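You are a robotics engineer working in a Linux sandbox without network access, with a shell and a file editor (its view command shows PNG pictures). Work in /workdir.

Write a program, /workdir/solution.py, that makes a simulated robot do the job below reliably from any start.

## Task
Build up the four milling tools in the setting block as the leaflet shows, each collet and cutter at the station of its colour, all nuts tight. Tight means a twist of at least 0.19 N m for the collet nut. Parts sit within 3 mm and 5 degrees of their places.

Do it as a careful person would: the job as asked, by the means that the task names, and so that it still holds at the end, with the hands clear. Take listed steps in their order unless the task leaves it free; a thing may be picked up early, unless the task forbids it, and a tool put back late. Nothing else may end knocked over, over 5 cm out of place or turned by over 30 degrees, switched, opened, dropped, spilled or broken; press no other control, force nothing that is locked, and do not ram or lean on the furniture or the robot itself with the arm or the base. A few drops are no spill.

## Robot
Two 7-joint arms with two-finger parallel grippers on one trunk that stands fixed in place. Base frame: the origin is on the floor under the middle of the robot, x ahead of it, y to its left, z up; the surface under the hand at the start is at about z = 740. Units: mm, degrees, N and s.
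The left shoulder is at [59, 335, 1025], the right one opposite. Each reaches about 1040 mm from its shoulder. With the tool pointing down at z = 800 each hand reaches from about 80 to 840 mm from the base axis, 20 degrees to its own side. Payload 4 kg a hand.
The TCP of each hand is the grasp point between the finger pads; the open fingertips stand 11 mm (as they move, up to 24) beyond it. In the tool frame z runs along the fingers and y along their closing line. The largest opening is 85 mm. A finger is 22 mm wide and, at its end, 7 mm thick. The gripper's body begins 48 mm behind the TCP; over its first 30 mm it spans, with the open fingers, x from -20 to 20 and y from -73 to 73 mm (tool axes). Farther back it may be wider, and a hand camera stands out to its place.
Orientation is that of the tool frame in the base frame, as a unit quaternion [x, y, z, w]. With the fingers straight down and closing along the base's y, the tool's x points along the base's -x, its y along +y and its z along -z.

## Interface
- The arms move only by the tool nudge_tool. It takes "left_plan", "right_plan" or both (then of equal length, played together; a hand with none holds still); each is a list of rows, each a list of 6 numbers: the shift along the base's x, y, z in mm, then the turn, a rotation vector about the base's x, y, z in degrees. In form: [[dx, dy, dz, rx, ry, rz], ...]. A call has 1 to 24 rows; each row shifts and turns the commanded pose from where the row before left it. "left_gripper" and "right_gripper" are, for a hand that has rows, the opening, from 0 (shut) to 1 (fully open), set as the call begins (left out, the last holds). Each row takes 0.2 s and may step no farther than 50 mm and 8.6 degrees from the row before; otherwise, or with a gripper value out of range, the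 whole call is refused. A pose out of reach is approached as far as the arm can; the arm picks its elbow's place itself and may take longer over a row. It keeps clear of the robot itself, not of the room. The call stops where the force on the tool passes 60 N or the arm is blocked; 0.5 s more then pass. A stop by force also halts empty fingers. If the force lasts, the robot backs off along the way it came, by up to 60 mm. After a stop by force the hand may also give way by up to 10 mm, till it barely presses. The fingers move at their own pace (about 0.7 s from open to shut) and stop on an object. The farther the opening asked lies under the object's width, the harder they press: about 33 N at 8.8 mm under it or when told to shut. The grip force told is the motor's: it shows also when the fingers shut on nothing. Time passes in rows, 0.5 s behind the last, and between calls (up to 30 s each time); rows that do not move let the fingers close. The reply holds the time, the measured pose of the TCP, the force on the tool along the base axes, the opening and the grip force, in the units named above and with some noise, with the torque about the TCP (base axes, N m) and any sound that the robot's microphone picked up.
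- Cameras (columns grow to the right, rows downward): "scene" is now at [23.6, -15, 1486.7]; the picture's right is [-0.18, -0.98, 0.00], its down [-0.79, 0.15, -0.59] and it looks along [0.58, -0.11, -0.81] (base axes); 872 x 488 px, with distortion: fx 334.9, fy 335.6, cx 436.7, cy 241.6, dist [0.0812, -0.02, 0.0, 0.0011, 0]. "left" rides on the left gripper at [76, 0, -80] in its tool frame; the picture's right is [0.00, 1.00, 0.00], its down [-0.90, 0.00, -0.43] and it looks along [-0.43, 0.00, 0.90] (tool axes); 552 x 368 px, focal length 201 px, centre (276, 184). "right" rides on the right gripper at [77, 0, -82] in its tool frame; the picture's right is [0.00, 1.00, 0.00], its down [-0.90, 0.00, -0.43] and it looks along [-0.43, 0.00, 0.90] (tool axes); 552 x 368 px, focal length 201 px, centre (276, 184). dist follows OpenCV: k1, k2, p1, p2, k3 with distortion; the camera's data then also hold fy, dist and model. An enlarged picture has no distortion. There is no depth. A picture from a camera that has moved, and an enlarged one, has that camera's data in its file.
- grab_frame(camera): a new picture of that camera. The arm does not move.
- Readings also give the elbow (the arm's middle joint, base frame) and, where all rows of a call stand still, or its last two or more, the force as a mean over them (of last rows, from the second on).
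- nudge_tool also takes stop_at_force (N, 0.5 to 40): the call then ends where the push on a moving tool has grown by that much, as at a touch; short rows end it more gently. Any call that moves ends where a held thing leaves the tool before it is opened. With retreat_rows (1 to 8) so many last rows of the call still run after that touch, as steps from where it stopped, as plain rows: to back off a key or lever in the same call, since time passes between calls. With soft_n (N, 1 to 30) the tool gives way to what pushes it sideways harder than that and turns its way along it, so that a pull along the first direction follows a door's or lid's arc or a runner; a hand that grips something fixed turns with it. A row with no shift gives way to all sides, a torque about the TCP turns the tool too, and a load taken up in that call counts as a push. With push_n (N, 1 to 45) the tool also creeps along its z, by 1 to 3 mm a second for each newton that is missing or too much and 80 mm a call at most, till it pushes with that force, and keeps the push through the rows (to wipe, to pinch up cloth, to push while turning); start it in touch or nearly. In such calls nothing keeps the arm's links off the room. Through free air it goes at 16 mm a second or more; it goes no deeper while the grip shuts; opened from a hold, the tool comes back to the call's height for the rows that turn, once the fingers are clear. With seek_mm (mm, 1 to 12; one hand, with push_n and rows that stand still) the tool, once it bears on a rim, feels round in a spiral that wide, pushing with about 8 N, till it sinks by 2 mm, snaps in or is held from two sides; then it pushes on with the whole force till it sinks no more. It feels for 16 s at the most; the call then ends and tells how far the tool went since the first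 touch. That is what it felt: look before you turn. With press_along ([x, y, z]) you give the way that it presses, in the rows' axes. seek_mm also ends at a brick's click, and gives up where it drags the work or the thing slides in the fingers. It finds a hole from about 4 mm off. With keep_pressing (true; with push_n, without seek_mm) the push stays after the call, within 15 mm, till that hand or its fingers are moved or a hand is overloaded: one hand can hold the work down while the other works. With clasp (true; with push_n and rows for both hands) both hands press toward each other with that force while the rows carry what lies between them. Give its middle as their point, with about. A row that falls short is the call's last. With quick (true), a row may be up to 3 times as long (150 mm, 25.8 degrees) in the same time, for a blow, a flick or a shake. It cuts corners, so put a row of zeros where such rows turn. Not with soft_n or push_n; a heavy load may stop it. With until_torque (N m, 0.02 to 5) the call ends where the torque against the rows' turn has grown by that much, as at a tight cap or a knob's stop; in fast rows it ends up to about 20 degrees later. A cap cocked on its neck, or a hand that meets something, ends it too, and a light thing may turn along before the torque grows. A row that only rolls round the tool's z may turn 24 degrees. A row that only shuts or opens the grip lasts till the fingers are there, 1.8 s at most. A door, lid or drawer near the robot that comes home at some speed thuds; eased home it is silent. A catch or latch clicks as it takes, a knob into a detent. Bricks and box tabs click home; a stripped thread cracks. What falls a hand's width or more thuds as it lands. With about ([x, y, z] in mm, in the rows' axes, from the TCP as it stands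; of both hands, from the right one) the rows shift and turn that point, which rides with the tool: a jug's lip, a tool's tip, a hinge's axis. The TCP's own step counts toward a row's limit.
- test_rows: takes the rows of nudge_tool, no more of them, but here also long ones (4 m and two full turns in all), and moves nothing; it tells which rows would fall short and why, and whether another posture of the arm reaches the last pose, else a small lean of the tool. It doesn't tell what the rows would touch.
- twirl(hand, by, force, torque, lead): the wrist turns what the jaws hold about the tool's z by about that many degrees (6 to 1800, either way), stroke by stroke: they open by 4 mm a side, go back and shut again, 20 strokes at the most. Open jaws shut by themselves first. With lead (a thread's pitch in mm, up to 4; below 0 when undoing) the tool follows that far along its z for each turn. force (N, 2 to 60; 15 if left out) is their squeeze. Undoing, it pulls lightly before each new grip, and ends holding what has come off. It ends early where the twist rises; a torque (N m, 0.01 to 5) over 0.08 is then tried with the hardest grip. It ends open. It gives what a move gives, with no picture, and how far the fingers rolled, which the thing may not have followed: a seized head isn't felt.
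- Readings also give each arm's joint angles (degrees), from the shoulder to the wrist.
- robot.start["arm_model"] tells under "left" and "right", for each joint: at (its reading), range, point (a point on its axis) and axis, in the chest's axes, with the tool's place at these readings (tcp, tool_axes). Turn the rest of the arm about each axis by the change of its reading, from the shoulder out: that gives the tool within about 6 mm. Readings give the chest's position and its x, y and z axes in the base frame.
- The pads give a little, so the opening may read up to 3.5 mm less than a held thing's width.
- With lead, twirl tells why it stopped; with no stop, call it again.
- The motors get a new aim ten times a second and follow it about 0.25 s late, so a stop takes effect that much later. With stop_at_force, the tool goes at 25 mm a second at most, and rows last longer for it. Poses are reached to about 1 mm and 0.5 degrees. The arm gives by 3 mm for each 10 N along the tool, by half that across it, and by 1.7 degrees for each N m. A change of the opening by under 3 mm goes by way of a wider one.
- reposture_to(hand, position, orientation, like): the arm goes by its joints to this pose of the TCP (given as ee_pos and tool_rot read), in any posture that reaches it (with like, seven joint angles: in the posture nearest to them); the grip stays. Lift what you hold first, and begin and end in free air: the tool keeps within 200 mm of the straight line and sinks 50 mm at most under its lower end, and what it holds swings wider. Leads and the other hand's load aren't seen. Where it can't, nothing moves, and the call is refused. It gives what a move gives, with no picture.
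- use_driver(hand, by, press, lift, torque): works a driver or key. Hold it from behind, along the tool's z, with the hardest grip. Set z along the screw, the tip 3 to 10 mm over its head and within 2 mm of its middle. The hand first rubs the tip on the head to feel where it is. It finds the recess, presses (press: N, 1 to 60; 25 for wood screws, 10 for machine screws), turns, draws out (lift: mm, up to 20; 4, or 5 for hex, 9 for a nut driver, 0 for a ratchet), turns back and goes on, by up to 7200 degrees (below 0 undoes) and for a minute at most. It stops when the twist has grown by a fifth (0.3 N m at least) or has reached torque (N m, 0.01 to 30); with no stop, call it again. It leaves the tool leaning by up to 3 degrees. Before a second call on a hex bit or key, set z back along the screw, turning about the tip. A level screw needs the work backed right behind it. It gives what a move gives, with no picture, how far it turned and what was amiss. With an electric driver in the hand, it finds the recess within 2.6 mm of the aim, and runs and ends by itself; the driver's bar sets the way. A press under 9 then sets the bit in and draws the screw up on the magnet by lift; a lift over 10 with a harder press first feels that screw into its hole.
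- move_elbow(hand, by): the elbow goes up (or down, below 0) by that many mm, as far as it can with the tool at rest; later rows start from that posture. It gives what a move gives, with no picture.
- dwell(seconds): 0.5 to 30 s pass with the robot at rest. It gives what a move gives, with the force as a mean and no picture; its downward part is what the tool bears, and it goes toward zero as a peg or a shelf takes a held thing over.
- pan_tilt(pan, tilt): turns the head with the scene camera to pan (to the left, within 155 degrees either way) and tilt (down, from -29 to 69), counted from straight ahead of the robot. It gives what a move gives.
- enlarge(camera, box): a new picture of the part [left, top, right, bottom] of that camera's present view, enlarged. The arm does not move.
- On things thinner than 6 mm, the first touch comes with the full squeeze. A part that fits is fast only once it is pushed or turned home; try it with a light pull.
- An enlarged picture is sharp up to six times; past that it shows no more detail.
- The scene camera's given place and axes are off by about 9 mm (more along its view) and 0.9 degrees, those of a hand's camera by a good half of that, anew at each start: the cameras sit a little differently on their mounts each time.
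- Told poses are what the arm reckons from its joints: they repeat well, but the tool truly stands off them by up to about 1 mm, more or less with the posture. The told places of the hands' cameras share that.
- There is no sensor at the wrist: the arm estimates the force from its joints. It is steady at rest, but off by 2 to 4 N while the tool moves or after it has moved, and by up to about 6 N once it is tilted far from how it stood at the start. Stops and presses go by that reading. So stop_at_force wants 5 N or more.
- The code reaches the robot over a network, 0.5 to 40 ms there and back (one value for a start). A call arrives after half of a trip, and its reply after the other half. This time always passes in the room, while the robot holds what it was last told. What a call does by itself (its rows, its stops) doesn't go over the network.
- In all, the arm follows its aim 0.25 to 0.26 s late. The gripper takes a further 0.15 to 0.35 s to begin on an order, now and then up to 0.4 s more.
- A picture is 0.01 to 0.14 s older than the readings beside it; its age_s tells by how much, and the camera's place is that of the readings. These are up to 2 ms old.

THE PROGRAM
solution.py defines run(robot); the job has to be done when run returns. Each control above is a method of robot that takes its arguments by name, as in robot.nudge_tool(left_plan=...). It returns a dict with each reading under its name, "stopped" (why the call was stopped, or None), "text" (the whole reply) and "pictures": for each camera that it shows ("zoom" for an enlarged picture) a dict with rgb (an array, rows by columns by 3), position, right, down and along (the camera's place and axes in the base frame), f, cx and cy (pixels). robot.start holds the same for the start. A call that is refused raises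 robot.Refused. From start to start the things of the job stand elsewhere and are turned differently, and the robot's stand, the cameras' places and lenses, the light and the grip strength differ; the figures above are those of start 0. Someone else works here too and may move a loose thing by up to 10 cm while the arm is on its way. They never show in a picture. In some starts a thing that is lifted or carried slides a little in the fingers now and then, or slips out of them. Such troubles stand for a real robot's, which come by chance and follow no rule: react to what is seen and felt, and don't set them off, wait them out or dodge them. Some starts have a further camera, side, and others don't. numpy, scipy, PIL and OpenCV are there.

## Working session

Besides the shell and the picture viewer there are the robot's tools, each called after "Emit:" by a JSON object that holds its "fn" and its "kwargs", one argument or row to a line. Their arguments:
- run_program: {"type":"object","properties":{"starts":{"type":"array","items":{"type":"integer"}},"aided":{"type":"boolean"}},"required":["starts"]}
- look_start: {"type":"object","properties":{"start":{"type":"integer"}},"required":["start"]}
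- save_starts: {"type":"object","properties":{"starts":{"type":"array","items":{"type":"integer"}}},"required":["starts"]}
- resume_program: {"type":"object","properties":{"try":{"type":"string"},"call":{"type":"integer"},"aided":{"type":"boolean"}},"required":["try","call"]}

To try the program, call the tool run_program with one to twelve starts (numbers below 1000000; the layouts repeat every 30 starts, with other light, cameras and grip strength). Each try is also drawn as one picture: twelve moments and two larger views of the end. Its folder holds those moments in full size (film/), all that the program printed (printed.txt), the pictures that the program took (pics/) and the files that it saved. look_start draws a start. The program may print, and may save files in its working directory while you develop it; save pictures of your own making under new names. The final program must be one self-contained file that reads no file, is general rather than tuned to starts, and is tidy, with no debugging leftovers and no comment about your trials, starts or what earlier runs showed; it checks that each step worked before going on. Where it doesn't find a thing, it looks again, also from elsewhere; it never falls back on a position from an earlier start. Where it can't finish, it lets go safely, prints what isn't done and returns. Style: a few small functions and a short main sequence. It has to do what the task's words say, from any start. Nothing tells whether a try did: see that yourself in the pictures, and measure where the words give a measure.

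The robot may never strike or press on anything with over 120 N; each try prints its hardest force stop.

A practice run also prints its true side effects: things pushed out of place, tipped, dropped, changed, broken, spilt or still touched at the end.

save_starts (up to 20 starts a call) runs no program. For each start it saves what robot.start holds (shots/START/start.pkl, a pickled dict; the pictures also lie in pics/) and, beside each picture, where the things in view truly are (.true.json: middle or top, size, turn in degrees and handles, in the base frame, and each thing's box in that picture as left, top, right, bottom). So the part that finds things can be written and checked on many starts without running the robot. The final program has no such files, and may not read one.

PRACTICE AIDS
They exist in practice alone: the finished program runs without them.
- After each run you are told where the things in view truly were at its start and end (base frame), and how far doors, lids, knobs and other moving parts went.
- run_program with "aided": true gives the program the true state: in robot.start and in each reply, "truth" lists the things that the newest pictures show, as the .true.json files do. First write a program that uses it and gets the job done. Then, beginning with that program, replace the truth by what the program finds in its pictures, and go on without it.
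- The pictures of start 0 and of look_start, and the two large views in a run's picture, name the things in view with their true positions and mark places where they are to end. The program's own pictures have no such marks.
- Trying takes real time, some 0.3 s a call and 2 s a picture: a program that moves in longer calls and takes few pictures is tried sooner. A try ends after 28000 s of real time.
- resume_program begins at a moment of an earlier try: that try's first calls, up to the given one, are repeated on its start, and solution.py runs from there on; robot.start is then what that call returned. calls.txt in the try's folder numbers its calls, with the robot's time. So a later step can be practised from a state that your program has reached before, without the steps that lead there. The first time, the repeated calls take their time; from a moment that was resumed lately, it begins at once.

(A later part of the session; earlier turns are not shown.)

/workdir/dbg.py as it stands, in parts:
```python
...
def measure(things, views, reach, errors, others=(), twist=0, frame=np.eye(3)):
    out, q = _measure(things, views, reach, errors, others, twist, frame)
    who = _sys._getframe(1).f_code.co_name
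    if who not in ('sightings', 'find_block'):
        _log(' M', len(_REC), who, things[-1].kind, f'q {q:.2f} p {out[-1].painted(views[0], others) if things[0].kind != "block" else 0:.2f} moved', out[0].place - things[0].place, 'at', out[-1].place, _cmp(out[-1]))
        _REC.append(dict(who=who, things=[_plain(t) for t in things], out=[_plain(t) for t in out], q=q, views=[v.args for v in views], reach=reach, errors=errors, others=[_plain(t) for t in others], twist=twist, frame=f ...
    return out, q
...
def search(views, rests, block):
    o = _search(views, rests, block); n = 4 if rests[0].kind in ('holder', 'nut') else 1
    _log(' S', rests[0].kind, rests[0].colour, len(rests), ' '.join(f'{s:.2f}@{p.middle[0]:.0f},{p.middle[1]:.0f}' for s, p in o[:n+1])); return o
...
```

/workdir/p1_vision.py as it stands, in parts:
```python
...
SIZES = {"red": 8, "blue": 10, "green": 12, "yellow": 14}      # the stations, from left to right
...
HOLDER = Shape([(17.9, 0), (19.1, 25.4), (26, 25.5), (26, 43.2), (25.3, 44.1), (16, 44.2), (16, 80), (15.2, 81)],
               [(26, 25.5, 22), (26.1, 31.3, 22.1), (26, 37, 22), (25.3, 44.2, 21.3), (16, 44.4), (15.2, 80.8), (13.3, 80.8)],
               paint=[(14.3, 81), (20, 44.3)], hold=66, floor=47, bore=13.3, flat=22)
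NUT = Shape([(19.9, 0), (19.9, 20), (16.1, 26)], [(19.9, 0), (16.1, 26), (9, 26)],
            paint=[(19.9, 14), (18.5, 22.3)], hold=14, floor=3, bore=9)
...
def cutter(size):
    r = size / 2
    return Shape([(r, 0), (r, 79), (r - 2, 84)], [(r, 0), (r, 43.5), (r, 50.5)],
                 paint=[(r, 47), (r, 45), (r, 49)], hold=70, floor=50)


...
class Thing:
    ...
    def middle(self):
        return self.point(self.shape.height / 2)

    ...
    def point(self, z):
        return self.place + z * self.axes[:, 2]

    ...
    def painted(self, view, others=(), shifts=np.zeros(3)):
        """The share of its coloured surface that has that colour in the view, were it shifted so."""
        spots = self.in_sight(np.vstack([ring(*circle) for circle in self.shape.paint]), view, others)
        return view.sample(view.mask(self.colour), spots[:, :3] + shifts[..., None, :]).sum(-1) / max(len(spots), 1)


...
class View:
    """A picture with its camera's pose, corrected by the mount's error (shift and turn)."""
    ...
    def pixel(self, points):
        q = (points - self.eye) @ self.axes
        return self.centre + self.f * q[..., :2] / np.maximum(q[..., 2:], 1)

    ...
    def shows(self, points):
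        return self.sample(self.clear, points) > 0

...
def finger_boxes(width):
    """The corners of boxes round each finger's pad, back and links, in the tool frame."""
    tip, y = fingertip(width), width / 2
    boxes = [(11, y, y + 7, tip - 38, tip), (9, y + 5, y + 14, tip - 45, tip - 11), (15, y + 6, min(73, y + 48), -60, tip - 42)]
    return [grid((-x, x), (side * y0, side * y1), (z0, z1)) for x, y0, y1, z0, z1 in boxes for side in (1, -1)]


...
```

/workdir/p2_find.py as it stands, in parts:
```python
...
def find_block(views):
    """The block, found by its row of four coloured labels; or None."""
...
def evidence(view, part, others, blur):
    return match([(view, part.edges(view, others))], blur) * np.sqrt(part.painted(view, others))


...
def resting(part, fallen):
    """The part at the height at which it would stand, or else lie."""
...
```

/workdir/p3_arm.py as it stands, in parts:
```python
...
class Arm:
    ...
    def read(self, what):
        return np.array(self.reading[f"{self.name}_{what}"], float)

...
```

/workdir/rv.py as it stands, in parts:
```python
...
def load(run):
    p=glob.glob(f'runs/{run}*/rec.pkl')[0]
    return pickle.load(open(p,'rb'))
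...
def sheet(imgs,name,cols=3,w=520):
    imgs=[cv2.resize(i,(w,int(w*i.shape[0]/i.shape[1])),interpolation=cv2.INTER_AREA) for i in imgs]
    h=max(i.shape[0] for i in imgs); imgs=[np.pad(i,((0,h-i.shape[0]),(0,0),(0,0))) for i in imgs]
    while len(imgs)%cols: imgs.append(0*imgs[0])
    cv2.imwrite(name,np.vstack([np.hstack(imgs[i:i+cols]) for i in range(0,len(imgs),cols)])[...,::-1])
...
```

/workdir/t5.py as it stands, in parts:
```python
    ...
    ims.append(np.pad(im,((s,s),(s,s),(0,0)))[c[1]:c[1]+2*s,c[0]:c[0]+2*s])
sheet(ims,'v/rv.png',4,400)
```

```bash
cd /workdir; for s in 1 4 6; do echo == $s; cut -c1-260 runs/010_start$s/log.txt | tail -32; ls -la --time-style=full-iso runs/010_start$s/pics | tail -4; done; for s in 1 2 3 4 5 6 7 8; do echo $s $(ls runs/010_start$s/pics | wc -l) $(grep -c . runs/010_start$s/log.txt) $(grep '^\[' runs/010_start$s/log.txt | tail -1 | cut -c1-100); done
```

```text
== 1
[1 8]   . repos l 1 [0 0 0] {'position': [450, 330, 1040]} -> [ 449.7  330.  1040.1] F [-0.5 -1.1  0.3] w 85.0  
[2 9]   . nudge l 4 [100.3 -30.  -40.1] {'left_gripper': 1.0} -> [550.  299.5 999.2] F [-1.1  0.2 -0.4] w 85.0  
[4 9] MOUNT [6.52, -2.2, -0.86, 0.48, 0.13, -0.4] 0.87
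[5 17]   . repos r 1 [0 0 0] {'position': [450, -330, 1040]} -> [ 450.1 -330.2 1039.7] F [-0.1  0.2  1.9] w 85.0  
[6 19]   . nudge r 4 [ 99.9  30.2 -39.7] {'right_gripper': 1.0} -> [ 549.6 -299.5 1000.2] F [ 0.  -1.2  2.7] w 85.0  
[8 19] MOUNT [2.52, 3.05, -3.64, 0.07, 0.03, 0.03] 0.83
[9 21]   . nudge l 6 [-170.   -69.5    0.8] {'left_gripper': 1.0} -> [ 379.8  230.9 1000.8] F [ 1.9  0.  -0.4] w 85.0  
[15 23]   . nudge l 6 [170.2  -0.9  -0.8] {'left_gripper': 1.0} -> [550.4 229.2 999.4] F [-0.8 -0.6 -0.2] w 85.0  
[21 25]   . nudge l 5 [149.6 -29.2   0.6] {'left_gripper': 1.0} -> [ 700.1  200.2 1000.3] F [ 0.6  0.  -0.9] w 85.0  
[27 28]   . nudge l 12 [-300.1  319.8   -0.3]  -> [ 399.4  520.7 1000.3] F [-0.8 -0.2  0.4] w 85.0  
[28 30]   . nudge r 8 [-169.6 -220.5   -0.2] {'right_gripper': 1.0} -> [ 379.8 -520.2 1000.4] F [ 0.7 -0.7  1.4] w 85.0  
[34 32]   . nudge r 6 [170.2   0.2  -0.4] {'right_gripper': 1.0} -> [ 550.1 -520.   999.7] F [-0.4 -0.7  1.3] w 85.0  
[40 34]   . nudge r 5 [149.9  20.    0.3] {'right_gripper': 1.0} -> [ 700.9 -500.2  999.7] F [0.7 0.6 2.7] w 85.0  
[46 37]   . nudge r 9 [-20.9 330.2   0.3] {'right_gripper': 1.0} -> [ 679.5 -169.5 1000.1] F [0.3 0.7 2.6] w 85.0  
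[52 39]   . nudge r 5 [-149.5   19.5   -0.1] {'right_gripper': 1.0} -> [ 530.1 -150.4 1000.4] F [1.1 0.9 1.7] w 85.0  
[58 40]   . nudge r 5 [-150.1    0.4   -0.4] {'right_gripper': 1.0} -> [ 379.  -150.1 1000.6] F [ 2.3 -0.2  2.1] w 85.0  
[64 43]   . nudge r 10 [  21.  -369.9   -0.6]  -> [ 400.2 -520.6  998.9] F [ 0.9 -0.1  2.5] w 85.0  
[64 43]  S holder steel 1 1.18@637,247 1.10@477,-100 1.08@707,-232 0.72@834,150 0.25@597,-195
[64 43]  S nut black 1 1.20@464,90 1.18@367,89 1.17@390,-6 0.86@430,270 0.41@690,139
[64 43]  S collet red 1 1.13@627,-605 0.26@524,-74
[64 43]  S collet blue 1 1.23@597,-494 0.25@620,-366
[64 43]  S collet green 1 1.05@591,-552 0.15@532,-218
[64 43]  S collet yellow 1 1.26@376,-482 0.12@797,-402
[64 43]  S cutter red 1 0.85@681,-413 0.19@534,-117
[64 43]  S cutter blue 1 0.62@598,-496 0.39@536,-151
[64 43]  S cutter green 1 0.78@685,-363 0.45@590,-548
[64 43]  S cutter yellow 1 0.56@379,-488 0.42@676,-463
[64 43]  S cutter blue 24 0.42@811,-346 0.33@344,604
-rw-r--r-- 1 agent agent    196 1970-01-01 00:00:00.000000000 +0000 067_zoom.json
-rw-r--r-- 1 agent agent 234270 1970-01-01 00:00:00.000000000 +0000 067_zoom.png
-rw-r--r-- 1 agent agent    197 1970-01-01 00:00:00.000000000 +0000 068_zoom.json
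-rw-r--r-- 1 agent agent 223656 1970-01-01 00:00:00.000000000 +0000 068_zoom.png
== 4
[1 9]   . repos l 1 [0 0 0] {'position': [450, 330, 1040]} -> [ 449.7  330.  1039.9] F [ 0.8  1.3 -0.6] w 85.2  
[2 11]   . nudge l 4 [100.3 -30.  -39.9] {'left_gripper': 1.0} -> [ 550.4  300.6 1000.1] F [ 1.6  2.1 -1.4] w 85.2  
[4 11] MOUNT [1.88, -0.28, 1.39, 0.46, -0.02, -0.22] 0.87
[5 19]   . repos r 1 [0 0 0] {'position': [450, -330, 1040]} -> [ 449.9 -330.3 1039.7] F [-0.4 -0.2  1. ] w 85.2  
[6 20]   . nudge r 4 [100.1  30.3 -39.7] {'right_gripper': 1.0} -> [ 550.2 -299.  1000. ] F [0.2 0.9 1.4] w 85.2  
[8 20] MOUNT [-3.52, 2.6, 8.73, 0.47, 0.59, -0.02] 0.86
[9 23]   . nudge l 6 [-170.4  -70.6   -0.1] {'left_gripper': 1.0} -> [ 380.4  229.2 1000.5] F [ 1.1  0.5 -0.9] w 85.2  
[15 25]   . nudge l 6 [169.6   0.8  -0.5] {'left_gripper': 1.0} -> [549.9 230.4 998.8] F [1.1 0.7 0.8] w 85.2  
[21 27]   . nudge l 5 [150.1 -30.4   1.2] {'left_gripper': 1.0} -> [699.1 200.2 999.9] F [1.1 2.6 0. ] w 85.2  
[27 30]   . nudge l 12 [-299.1  319.8    0.1]  -> [ 400.4  520.3 1000.9] F [ 2.3  1.7 -0.7] w 85.2  
[28 32]   . nudge r 8 [-170.2 -221.     0. ] {'right_gripper': 1.0} -> [ 379.9 -521.1 1000.8] F [0.2 0.7 0.5] w 85.2  
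[34 34]   . nudge r 6 [170.1   1.1  -0.8] {'right_gripper': 1.0} -> [ 550.6 -519.5  999.9] F [0.  0.8 0.8] w 85.2  
[40 36]   . nudge r 5 [149.4  19.5   0.1] {'right_gripper': 1.0} -> [ 699.8 -500.5  998.9] F [ 0.2 -0.1  1.5] w 85.2  
[46 39]   . nudge r 9 [-19.8 330.5   1.1] {'right_gripper': 1.0} -> [ 680.  -169.7  999.7] F [ 0.2 -0.1  0.9] w 85.2  
[52 40]   . nudge r 5 [-150.    19.7    0.3] {'right_gripper': 1.0} -> [ 529.3 -150.8 1000.4] F [1.8 1.4 1.7] w 85.2  
[58 42]   . nudge r 5 [-149.3    0.8   -0.4] {'right_gripper': 1.0} -> [ 380.1 -149.1 1000.5] F [-0.4  1.   1.6] w 85.2  
[64 45]   . nudge r 10 [  19.9 -370.9   -0.5]  -> [ 400.3 -521.1  998.9] F [0.1 0.1 1.3] w 85.2  
[64 45]  S holder steel 1 1.13@651,268 1.05@689,52 1.05@741,276 0.77@421,288 0.33@586,-461
[64 45]  S nut black 1 1.23@489,79 1.21@509,231 1.17@586,354 1.16@419,60 0.45@658,190
[64 45]  S collet red 1 1.14@493,-338 0.34@582,-26
[64 45]  S collet blue 1 1.05@573,-335 0.29@581,-130
[64 45]  S collet green 1 1.03@509,-484 0.22@583,-169
[64 45]  S collet yellow 1 1.16@591,-444
[64 45]  S cutter red 1 0.83@726,-384 0.17@605,14
[64 45]  S cutter blue 1 0.56@771,-474 0.47@583,-104
[64 45]  S cutter green 1 0.77@703,-339 0.53@503,-491
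[64 45]  S cutter yellow 1 0.67@745,-430 0.36@589,-451
[64 45] BLOCK [ 630.5 -149.   779. ] -0.33487167274950214
[65 45] PLAN holder steel left [419.8 288.6 814.5 -50.    8. ] [630.  -34.4 828.1 -26.1   8. ] seat
[66 104]   . nudge l 9 [  19.4 -231.7 -142.4] {'left_gripper': 0.54} -> [419.8 288.  857.8] F [ 1.6  0.6 -1.1] w 46.4  
[67 104]  M 0 sight holder q 0.64 p 0.91 moved [-0.5 -0.5  1. ] at [420.2 287.2 740.3] err [0.2 0.2 0.8] tilt 0.0/0 yaw 0.0
-rw-r--r-- 1 agent agent    194 1970-01-01 00:00:00.000000000 +0000 069_zoom.json
-rw-r--r-- 1 agent agent 241384 1970-01-01 00:00:00.000000000 +0000 069_zoom.png
-rw-r--r-- 1 agent agent    198 1970-01-01 00:00:00.000000000 +0000 075_zoom.json
-rw-r--r-- 1 agent agent 299737 1970-01-01 00:00:00.000000000 +0000 075_zoom.png
== 6
[1 8]   . repos l 1 [0 0 0] {'position': [450, 330, 1040]} -> [ 450.1  329.7 1040. ] F [2.2 2.4 0.1] w 85.1  
[2 9]   . nudge l 4 [ 99.9 -29.7 -40. ] {'left_gripper': 1.0} -> [549.8 299.8 999.5] F [ 0.6  1.9 -0.9] w 85.1  
[4 9] MOUNT [2.42, 1.52, 3.78, 0.2, -0.06, -0.09] 0.84
[5 17]   . repos r 1 [0 0 0] {'position': [450, -330, 1040]} -> [ 450.5 -329.8 1039.8] F [0.  0.9 0.4] w 85.1  
[6 19]   . nudge r 4 [ 99.5  29.8 -39.8] {'right_gripper': 1.0} -> [ 549.5 -300.3  999.6] F [ 0.2 -0.5 -0.9] w 85.1  
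[8 19] MOUNT [-1.51, 6.03, 7.97, 0.08, 0.19, -0.02] 0.84
[9 21]   . nudge l 6 [-169.8  -69.8    0.5] {'left_gripper': 1.0} -> [ 379.3  230.4 1000.1] F [1.9 2.8 0.1] w 85.1  
[15 23]   . nudge l 6 [170.7  -0.4  -0.1] {'left_gripper': 1.0} -> [ 550.4  229.7 1000.4] F [-1.4  1.2  0.1] w 85.1  
[21 24]   . nudge l 5 [149.6 -29.7  -0.4] {'left_gripper': 1.0} -> [699.8 199.6 999.6] F [0.7 0.8 0.4] w 85.1  
[27 27]   . nudge l 12 [-299.8  320.4    0.4]  -> [ 399.2  520.9 1000.4] F [ 0.4  1.8 -0.9] w 85.1  
[28 29]   . nudge r 8 [-169.5 -219.7    0.4] {'right_gripper': 1.0} -> [ 380.2 -520.4 1000.4] F [0.9 0.2 0.4] w 85.1  
[34 31]   . nudge r 6 [169.8   0.4  -0.4] {'right_gripper': 1.0} -> [ 550.1 -519.8  999.8] F [ 0.3 -0.3 -0.4] w 85.1  
[40 33]   . nudge r 5 [149.9  19.8   0.2] {'right_gripper': 1.0} -> [ 700.1 -499.4 1000.3] F [ 0.7 -0.4 -1.1] w 85.1  
[46 35]   . nudge r 9 [-20.1 329.4  -0.3] {'right_gripper': 1.0} -> [ 680.  -170.4 1000.2] F [ 0.3 -0.3 -0.3] w 85.1  
[52 37]   . nudge r 5 [-150.    20.4   -0.2] {'right_gripper': 1.0} -> [ 529.7 -149.8 1000.2] F [ 1.1  0.2 -0.8] w 85.1  
[58 38]   . nudge r 5 [-149.7   -0.2   -0.2] {'right_gripper': 1.0} -> [ 380.3 -150.2 1000.2] F [ 0.8  0.4 -0.5] w 85.1  
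[64 41]   . nudge r 10 [  19.7 -369.8   -0.2]  -> [ 400.3 -520.3 1000. ] F [ 0.9  0.3 -1. ] w 85.1  
-rw-r--r-- 1 agent agent    196 1970-01-01 00:00:00.000000000 +0000 067_zoom.json
-rw-r--r-- 1 agent agent 252776 1970-01-01 00:00:00.000000000 +0000 067_zoom.png
-rw-r--r-- 1 agent agent    196 1970-01-01 00:00:00.000000000 +0000 068_zoom.json
-rw-r--r-- 1 agent agent 236339 1970-01-01 00:00:00.000000000 +0000 068_zoom.png
1 104 28 [64 43] S cutter blue 24 0.42@811,-346 0.33@344,604
2 106 20 [64 42] S collet red 1 0.82@418,-543 0.32@581,-120
3 106 25 [64 44] S cutter blue 1 0.50@848,-648 0.25@626,-196
4 106 31 [67 104] M 0 sight holder q 0.64 p 0.91 moved [-0.5 -0.5 1. ] at [420.2 287.2 740.3] err [0.2 0.2
5 106 31 [66 106] . nudge l 20 [ 426.3 -408.1 -140.2] {'left_gripper': 0.54} -> [826.2 112.1 859.3] F [-0.2
6 104 17 [64 41] . nudge r 10 [ 19.7 -369.8 -0.2] -> [ 400.3 -520.3 1000. ] F [ 0.9 0.3 -1. ] w 85.1
7 106 32 [67 104] M 0 sight holder q 0.68 p 1.00 moved [-0.8 -0.2 0.2] at [634.1 188. 739.7] err [-0.9 -1.
8 106 23 [64 44] S collet yellow 1 1.04@401,-353 0.11@825,-346
```

```bash
cd /workdir
ls runs/010_start1/pics | head -20; cat runs/010_start1/pics/013_zoom.json; ls shots shots/1 shots/1/pics | head -40
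cat > sv.py <<'EOF'
# survey views rebuilt from a run's pics folder
exec(open('rv.py').read().split("if __name__")[0])
import json,re
def survey_views(run,s):
    d=f'runs/{run}_start{s}'; M=[np.array(eval(m)) for m in re.findall(r'MOUNT (\[.*?\])',open(d+'/log.txt').read())]
    st=pickle.load(open(f'shots/{s}/start.pkl','rb')); F=sorted(glob.glob(d+'/pics/*_zoom.png'))[4:49]; wides,tiles=[],[]
    for k in range(9):
        h='left' if k<3 else 'right'; p0=st['pictures'][h]
        A0=np.array([p0[x] for x in('right','down','along')]).T; R0=Rotation.from_quat(st[h+'_tool_rot']).as_matrix()
        for j in range(5):
            f=F[5*k+j]; p=json.load(open(f[:-3]+'json')); p['rgb']=cv2.imread(f)[...,::-1].copy()
            A=np.array([p[x] for x in('right','down','along')]).T
            if j==0:
                R=A@A0.T@R0; tcp=np.array(p['position'])-R@R0.T@(np.array(p0['position'])-st[h+'_ee_pos'])
                fing=[c@R.T+tcp for c in finger_boxes(85)]
                v=View(p,M[k>2],np.ones(3),fing); b=v.bench_colour=np.float32(np.median(v.rgb[v.clear>0][::7],axis=0)); wides.append(v)
            else: tiles.append(View(p,M[k>2],b,fing))
    T={}
    for f in glob.glob(f'shots/{s}/pics/*.true.json'):
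        t=json.load(open(f)); t=t if isinstance(t,list) else [v for v in t.values() if isinstance(v,list)][0]
        for x in t: T[x['name'],tuple(x['centre'])]=x
    return wides,tiles,list(T.values())
EOF
cat > t6.py <<'EOF'
exec(open('sv.py').read())
import resource
rss=lambda:resource.getrusage(resource.RUSAGE_SELF).ru_maxrss//1024
print(rss()); w,t,T=survey_views('010',1); print(rss()); t0=time.time()
b=find_block(t); print(b.place,rss(),time.time()-t0)
for p in (Thing('holder','steel',HOLDER),Thing('nut','black',NUT),Thing('cutter','blue',cutter(10))):
    print([(round(s,2),p.middle.round()) for s,p in search(t,resting(p,False),b)[:4]],rss(),time.time()-t0)
print([(x['name'],x['centre']) for x in T])
EOF
python3 t6.py
```

```text
000_left.json
000_left.png
000_right.json
000_right.png
000_scene.json
000_scene.png
004_zoom.json
004_zoom.png
005_zoom.json
005_zoom.png
009_zoom.json
009_zoom.png
010_zoom.json
010_zoom.png
012_zoom.json
012_zoom.png
013_zoom.json
013_zoom.png
014_zoom.json
014_zoom.png
{"position": [432.6, 230.7, 1099.2], "right": [-0.0043, -1.0, 0.0026], "down": [-0.9832, 0.0047, 0.1827], "along": [-0.1827, -0.0019, -0.9831], "f": 478.9, "cx": 499.7, "cy": 421.9, "age_s": 0.048}shots:
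0
1
10
11
12
13
14
15
16
17
18
19
2
3
4
5
6
7
8
9

shots/1:
pics
start.pkl

shots/1/pics:
000_left.json
000_left.png
000_left.true.json
000_right.json
000_right.png
000_right.true.json
000_scene.json
000_scene.png
000_scene.true.json
81
314
[ 579.46 -200.63  779.  ] 405 1.770573377609253
[(np.float64(1.19), array([637., 247., 780.])), (np.float64(1.1), array([ 477., -100.,  780.])), (np.float64(1.08), array([ 707., -232.,  780.])), (np.float64(0.72), array([834., 150., 779.]))] 526 11.534732818603516
[(np.float64(1.2), array([464.,  90., 752.])), (np.float64(1.18), array([367.,  89., 753.])), (np.float64(1.17), array([391.,  -6., 752.])), (np.float64(0.86), array([430., 270., 753.]))] 556 15.017288446426392
[(np.float64(0.51), array([ 597., -497.,  786.])), (np.float64(0.4), array([ 536., -151.,  786.])), (np.float64(0.27), array([ 607., -250.,  786.])), (np.float64(0.24), array([ 673., -511.,  786.]))] 556 16.29944920539856
[('tool holder', [832.0, 151.0, 780.0]), ('red collet', [627.0, -604.0, 758.0]), ('twist drill', [681.0, -411.0, 786.0]), ('tool holder', [708.0, -234.0, 780.0]), ('blue collet', [598.0, -493.0, 758.0]), ('end mill', [673.0, -511.0, 786.0]), ('tool holder', [477.0, -99.0, 780.0]), ('green collet', [591.0, -551.0, 758.0]), ('ball mill', [685.0, -361.0, 786.0]), ('tool holder', [636.0, 247.0, 780.0]), ('yellow collet', [376.0, -482.0, 758.0]), ('reamer', [677.0, -461.0, 786.0]), ('collet nut', [429.0, 270.0, 753.0]), ('collet nut', [367.0, 89.0, 753.0]), ('collet nut', [465.0, 89.0, 753.0]), ('collet nut', [390.0, -5.0, 753.0])]
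```

```bash
cd /workdir; cat > t7.py <<'EOF'
exec(open('sv.py').read())
ims=[]
for s,name in [(int(a.split(':')[0]),a.split(':')[1]) for a in sys.argv[1:]]:
    w,t,T=survey_views('010',s); b=find_block(t)
    x=[x for x in T if NAMES.get(x['name'])==('cutter',name)][0]
    p=Thing('cutter',name,cutter(SIZES[name]),np.r_[x['centre'][:2],744.],sunk=25); n=0
    for v in t:
        if v.shows(p.point(47)[None])[0] and n<6:
            n+=1
            [o],q=measure([p],[v],(3,3,0),[2,2,.5,0,0,0],[b]); im=np.clip(255*(v.rgb/255)**.7,0,255).astype(np.uint8)
            c=v.pixel(o.point(52)).astype(int); k=3; S=40
            im=cv2.resize(np.pad(im,((S,S),(S,S),(0,0)))[c[1]:c[1]+2*S,c[0]:c[0]+2*S],None,fx=k,fy=k,interpolation=cv2.INTER_CUBIC)
            cv2.putText(im,f'{s} q{q:.2f} p{o.painted(v):.2f} e{evidence(v,o,[b],.6):.2f}',(2,14),0,.5,(255,255,0),1); ims.append(im)
    ims+=[0*im]*(6-n)
sheet(ims,'v/rv.png',6,240)
EOF
python3 t7.py 1:blue 1:yellow 4:blue 3:blue 2:blue
```

```text
(no output)
```

View /workdir/v/rv.png

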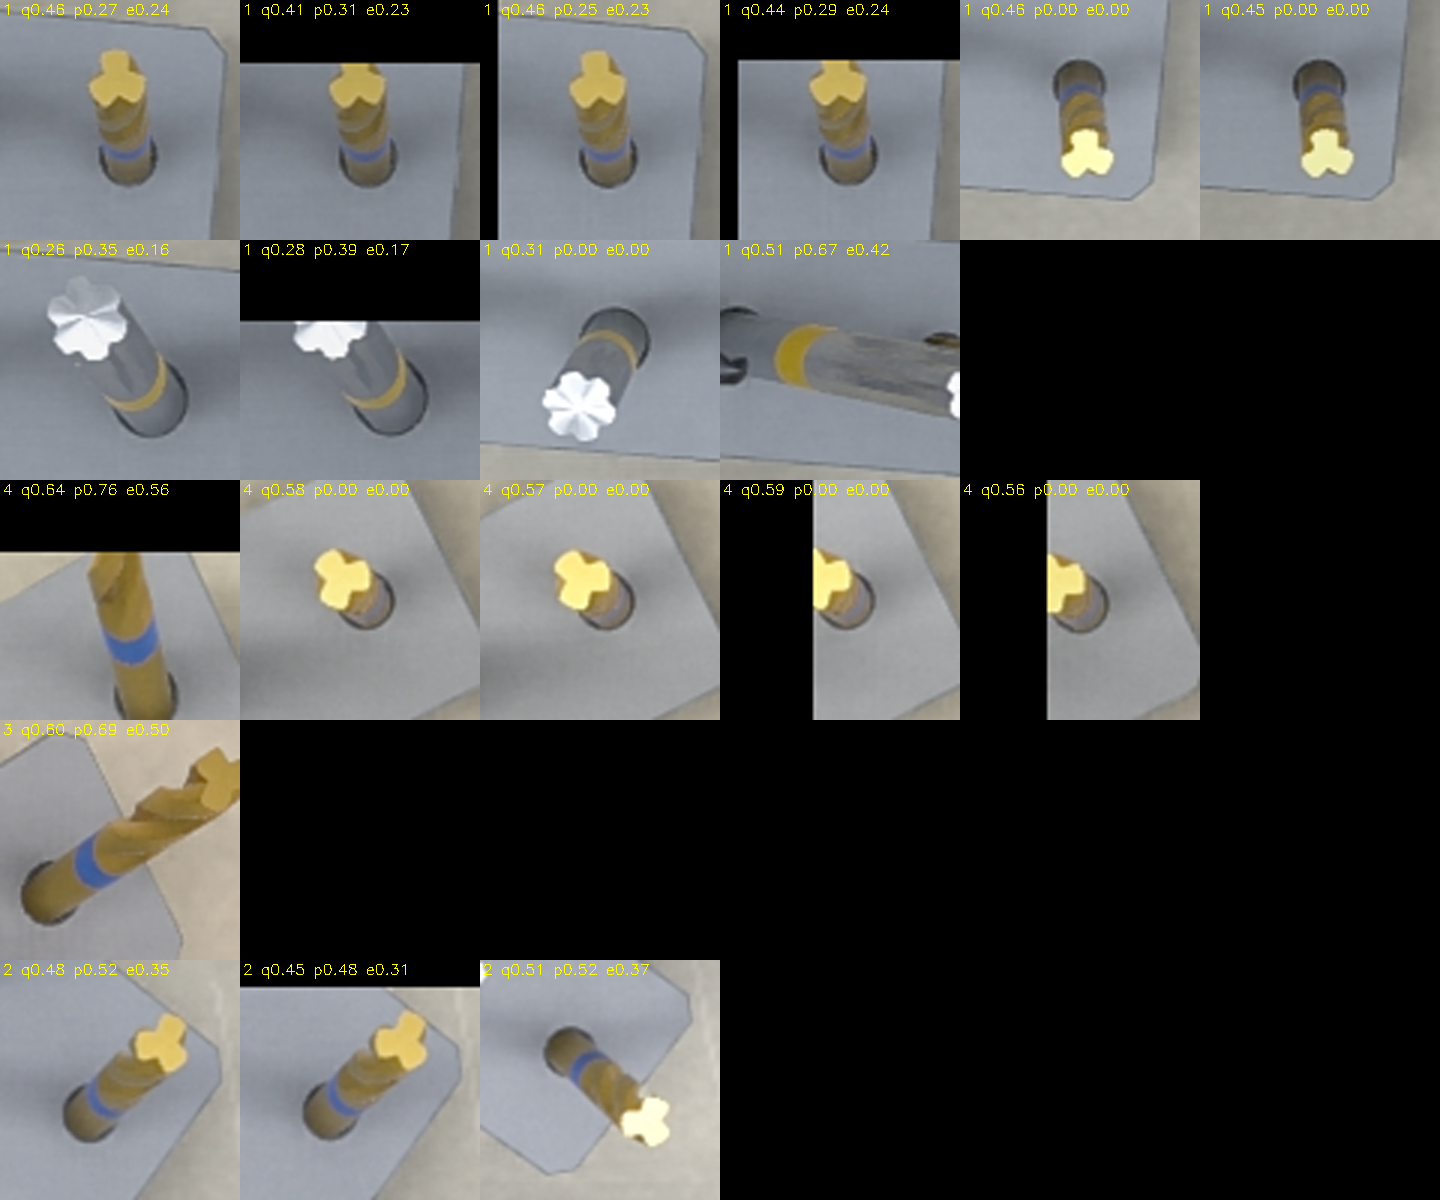

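```bash
cd /workdir; for s in $(seq 0 19); do echo -n "$s: "; python3 mock.py $s v | grep -E "^cutter" | sed -E 's/cutter (\w)\w+ (\w)\w+ \[ *([-0-9]+)\. +([-0-9]+)\. +[0-9]+\. +([-0-9]+)\. +([-0-9]+)\.\].*/\1\2(\3,\4 y\5 t\6)/' | tr '\n' ' '; echo; done
```

```text
0: rr(743,-313 y0 t8) br(721,-411 y50 t8) gr(754,-264 y10 t8) yr(732,-362 y20 t8) 
1: rr(681,-411 y0 t0) br(673,-511 y50 t0) gr(685,-361 y30 t0) yr(677,-461 y10 t0) 
2: rr(726,-509 y20 t8) br(667,-590 y20 t8) gr(753,-468 y10 t16) yr(697,-549 y10 t8) 
3: rr(791,-561 y-40 t24) br(842,-645 y-20 t32) gr(764,-520 y0 t16) yr(815,-605 y0 t32) 
4: rr(722,-386 y60 t8) br(766,-473 y-30 t16) gr(700,-341 y20 t0) yr(745,-430 y0 t8) 
5: br(754,-523 y10 t16) gr(695,-386 y20 t0) 
6: rr(767,-465 y20 t16) br(725,-554 y-10 t8) gr(787,-419 y0 t16) yr(744,-509 y10 t16) 
7: rr(738,-426 y10 t8) br(765,-520 y-40 t16) gr(724,-378 y20 t8) yr(750,-474 y10 t16) 
8: rr(685,-458 y40 t0) br(648,-551 y40 t0) gr(703,-411 y20 t0) yr(666,-504 y10 t0) 
9: rr(735,-475 y-20 t16) br(776,-565 y-30 t24) gr(716,-430 y20 t8) yr(755,-521 y0 t16) 
10: rr(738,-503 y-10 t8) br(750,-601 y-20 t16) gr(732,-453 y10 t8) yr(742,-552 y10 t16) 
11: rr(687,-390 y-10 t0) br(648,-483 y30 t0) gr(706,-344 y20 t0) yr(668,-436 y-10 t0) 
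12: rr(717,-501 y-10 t8) br(693,-598 y0 t8) gr(728,-452 y10 t8) yr(705,-550 y0 t8) 
13: rr(634,-415 y80 t0) br(646,-514 y20 t0) gr(629,-365 y50 t0) yr(640,-464 y10 t0) 
14: rr(749,-418 y-10 t8) br(711,-511 y30 t8) gr(768,-373 y20 t16) yr(730,-464 y10 t8) 
15: rr(756,-405 y40 t16) br(729,-498 y-50 t8) gr(770,-356 y20 t16) yr(743,-451 y0 t8) 
16: rr(754,-330 y-10 t8) br(733,-429 y40 t8) gr(764,-282 y20 t16) yr(744,-379 y10 t8) 
17: 
Still running in the background as job /tmp/bash_jobs.1000/59c9c41d0f7d (pid 7200).
```

```bash
cd /workdir; kill -- -$(cat /tmp/bash_jobs.1000/59c9c41d0f7d/pid); time timeout 60 python3 -X faulthandler -c "
import faulthandler,sys; faulthandler.dump_traceback_later(45,exit=True); sys.argv=['mock.py','17','v']; exec(open('mock.py').read())" 2>&1 | tail -30
```

```text
holder steel left [706. 248. 814.  30.  16.] [ 628. -134.  828.  -44.   16.] seat
holder steel left [846. 150. 813. -30.  32.] [ 625. -210.  827.  -20.   32.] seat
holder steel right [751. -97. 814.  40.  16.] [ 628. -286.  828.  -45.   16.] seat
holder steel right [ 448. -220.  815.   10.    0.] [ 630. -364.  828.   44.    0.] seat
collet red right [ 430. -479.  784.    0.    0.] [ 630. -136.  854.    0.    0.] seat
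collet blue right [ 495. -440.  784.    0.    0.] [ 630. -212.  854.    0.    0.] seat
collet green right [ 390. -580.  784.    0.    0.] [ 630. -288.  854.    0.    0.] seat
collet yellow right [ 575. -554.  788.    0.    0.] [ 630. -364.  854.    0.    0.] seat
cutter red right [ 695. -545.  823.    0.    8.] [ 629. -136.  881.    0.    8.] seat
cutter blue right [ 675. -643.  823.  -40.    8.] [ 629. -212.  881.  -10.    8.] seat
cutter green right [ 704. -496.  823.   10.    8.] [ 629. -288.  881.   10.    8.] seat
cutter yellow right [ 685. -594.  823.    0.    8.] [ 629. -364.  881.    0.    8.] seat
nut black left [625. 191. 768. -40.  16.] [ 627. -133.  858.  -40.   16.] seat
nut black right [563.  92. 766.  10.   0.] [ 630. -212.  856.    0.    0.] seat
nut black right [502.  21. 766.  10.   0.] [ 630. -288.  856.    0.    0.] seat
nut black right [423. -51. 766.  10.   0.] [ 630. -364.  856.    0.    0.] seat
The red tool is not finished: the nut did not screw down.
The blue tool is not finished: the nut did not screw down.
The green tool is not finished: the nut did not screw down.
The yellow tool is not finished: the nut did not screw down.
214 calls 1434 rows
real	0m33.686s
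user	0m33.706s
sys	0m0.114s
```

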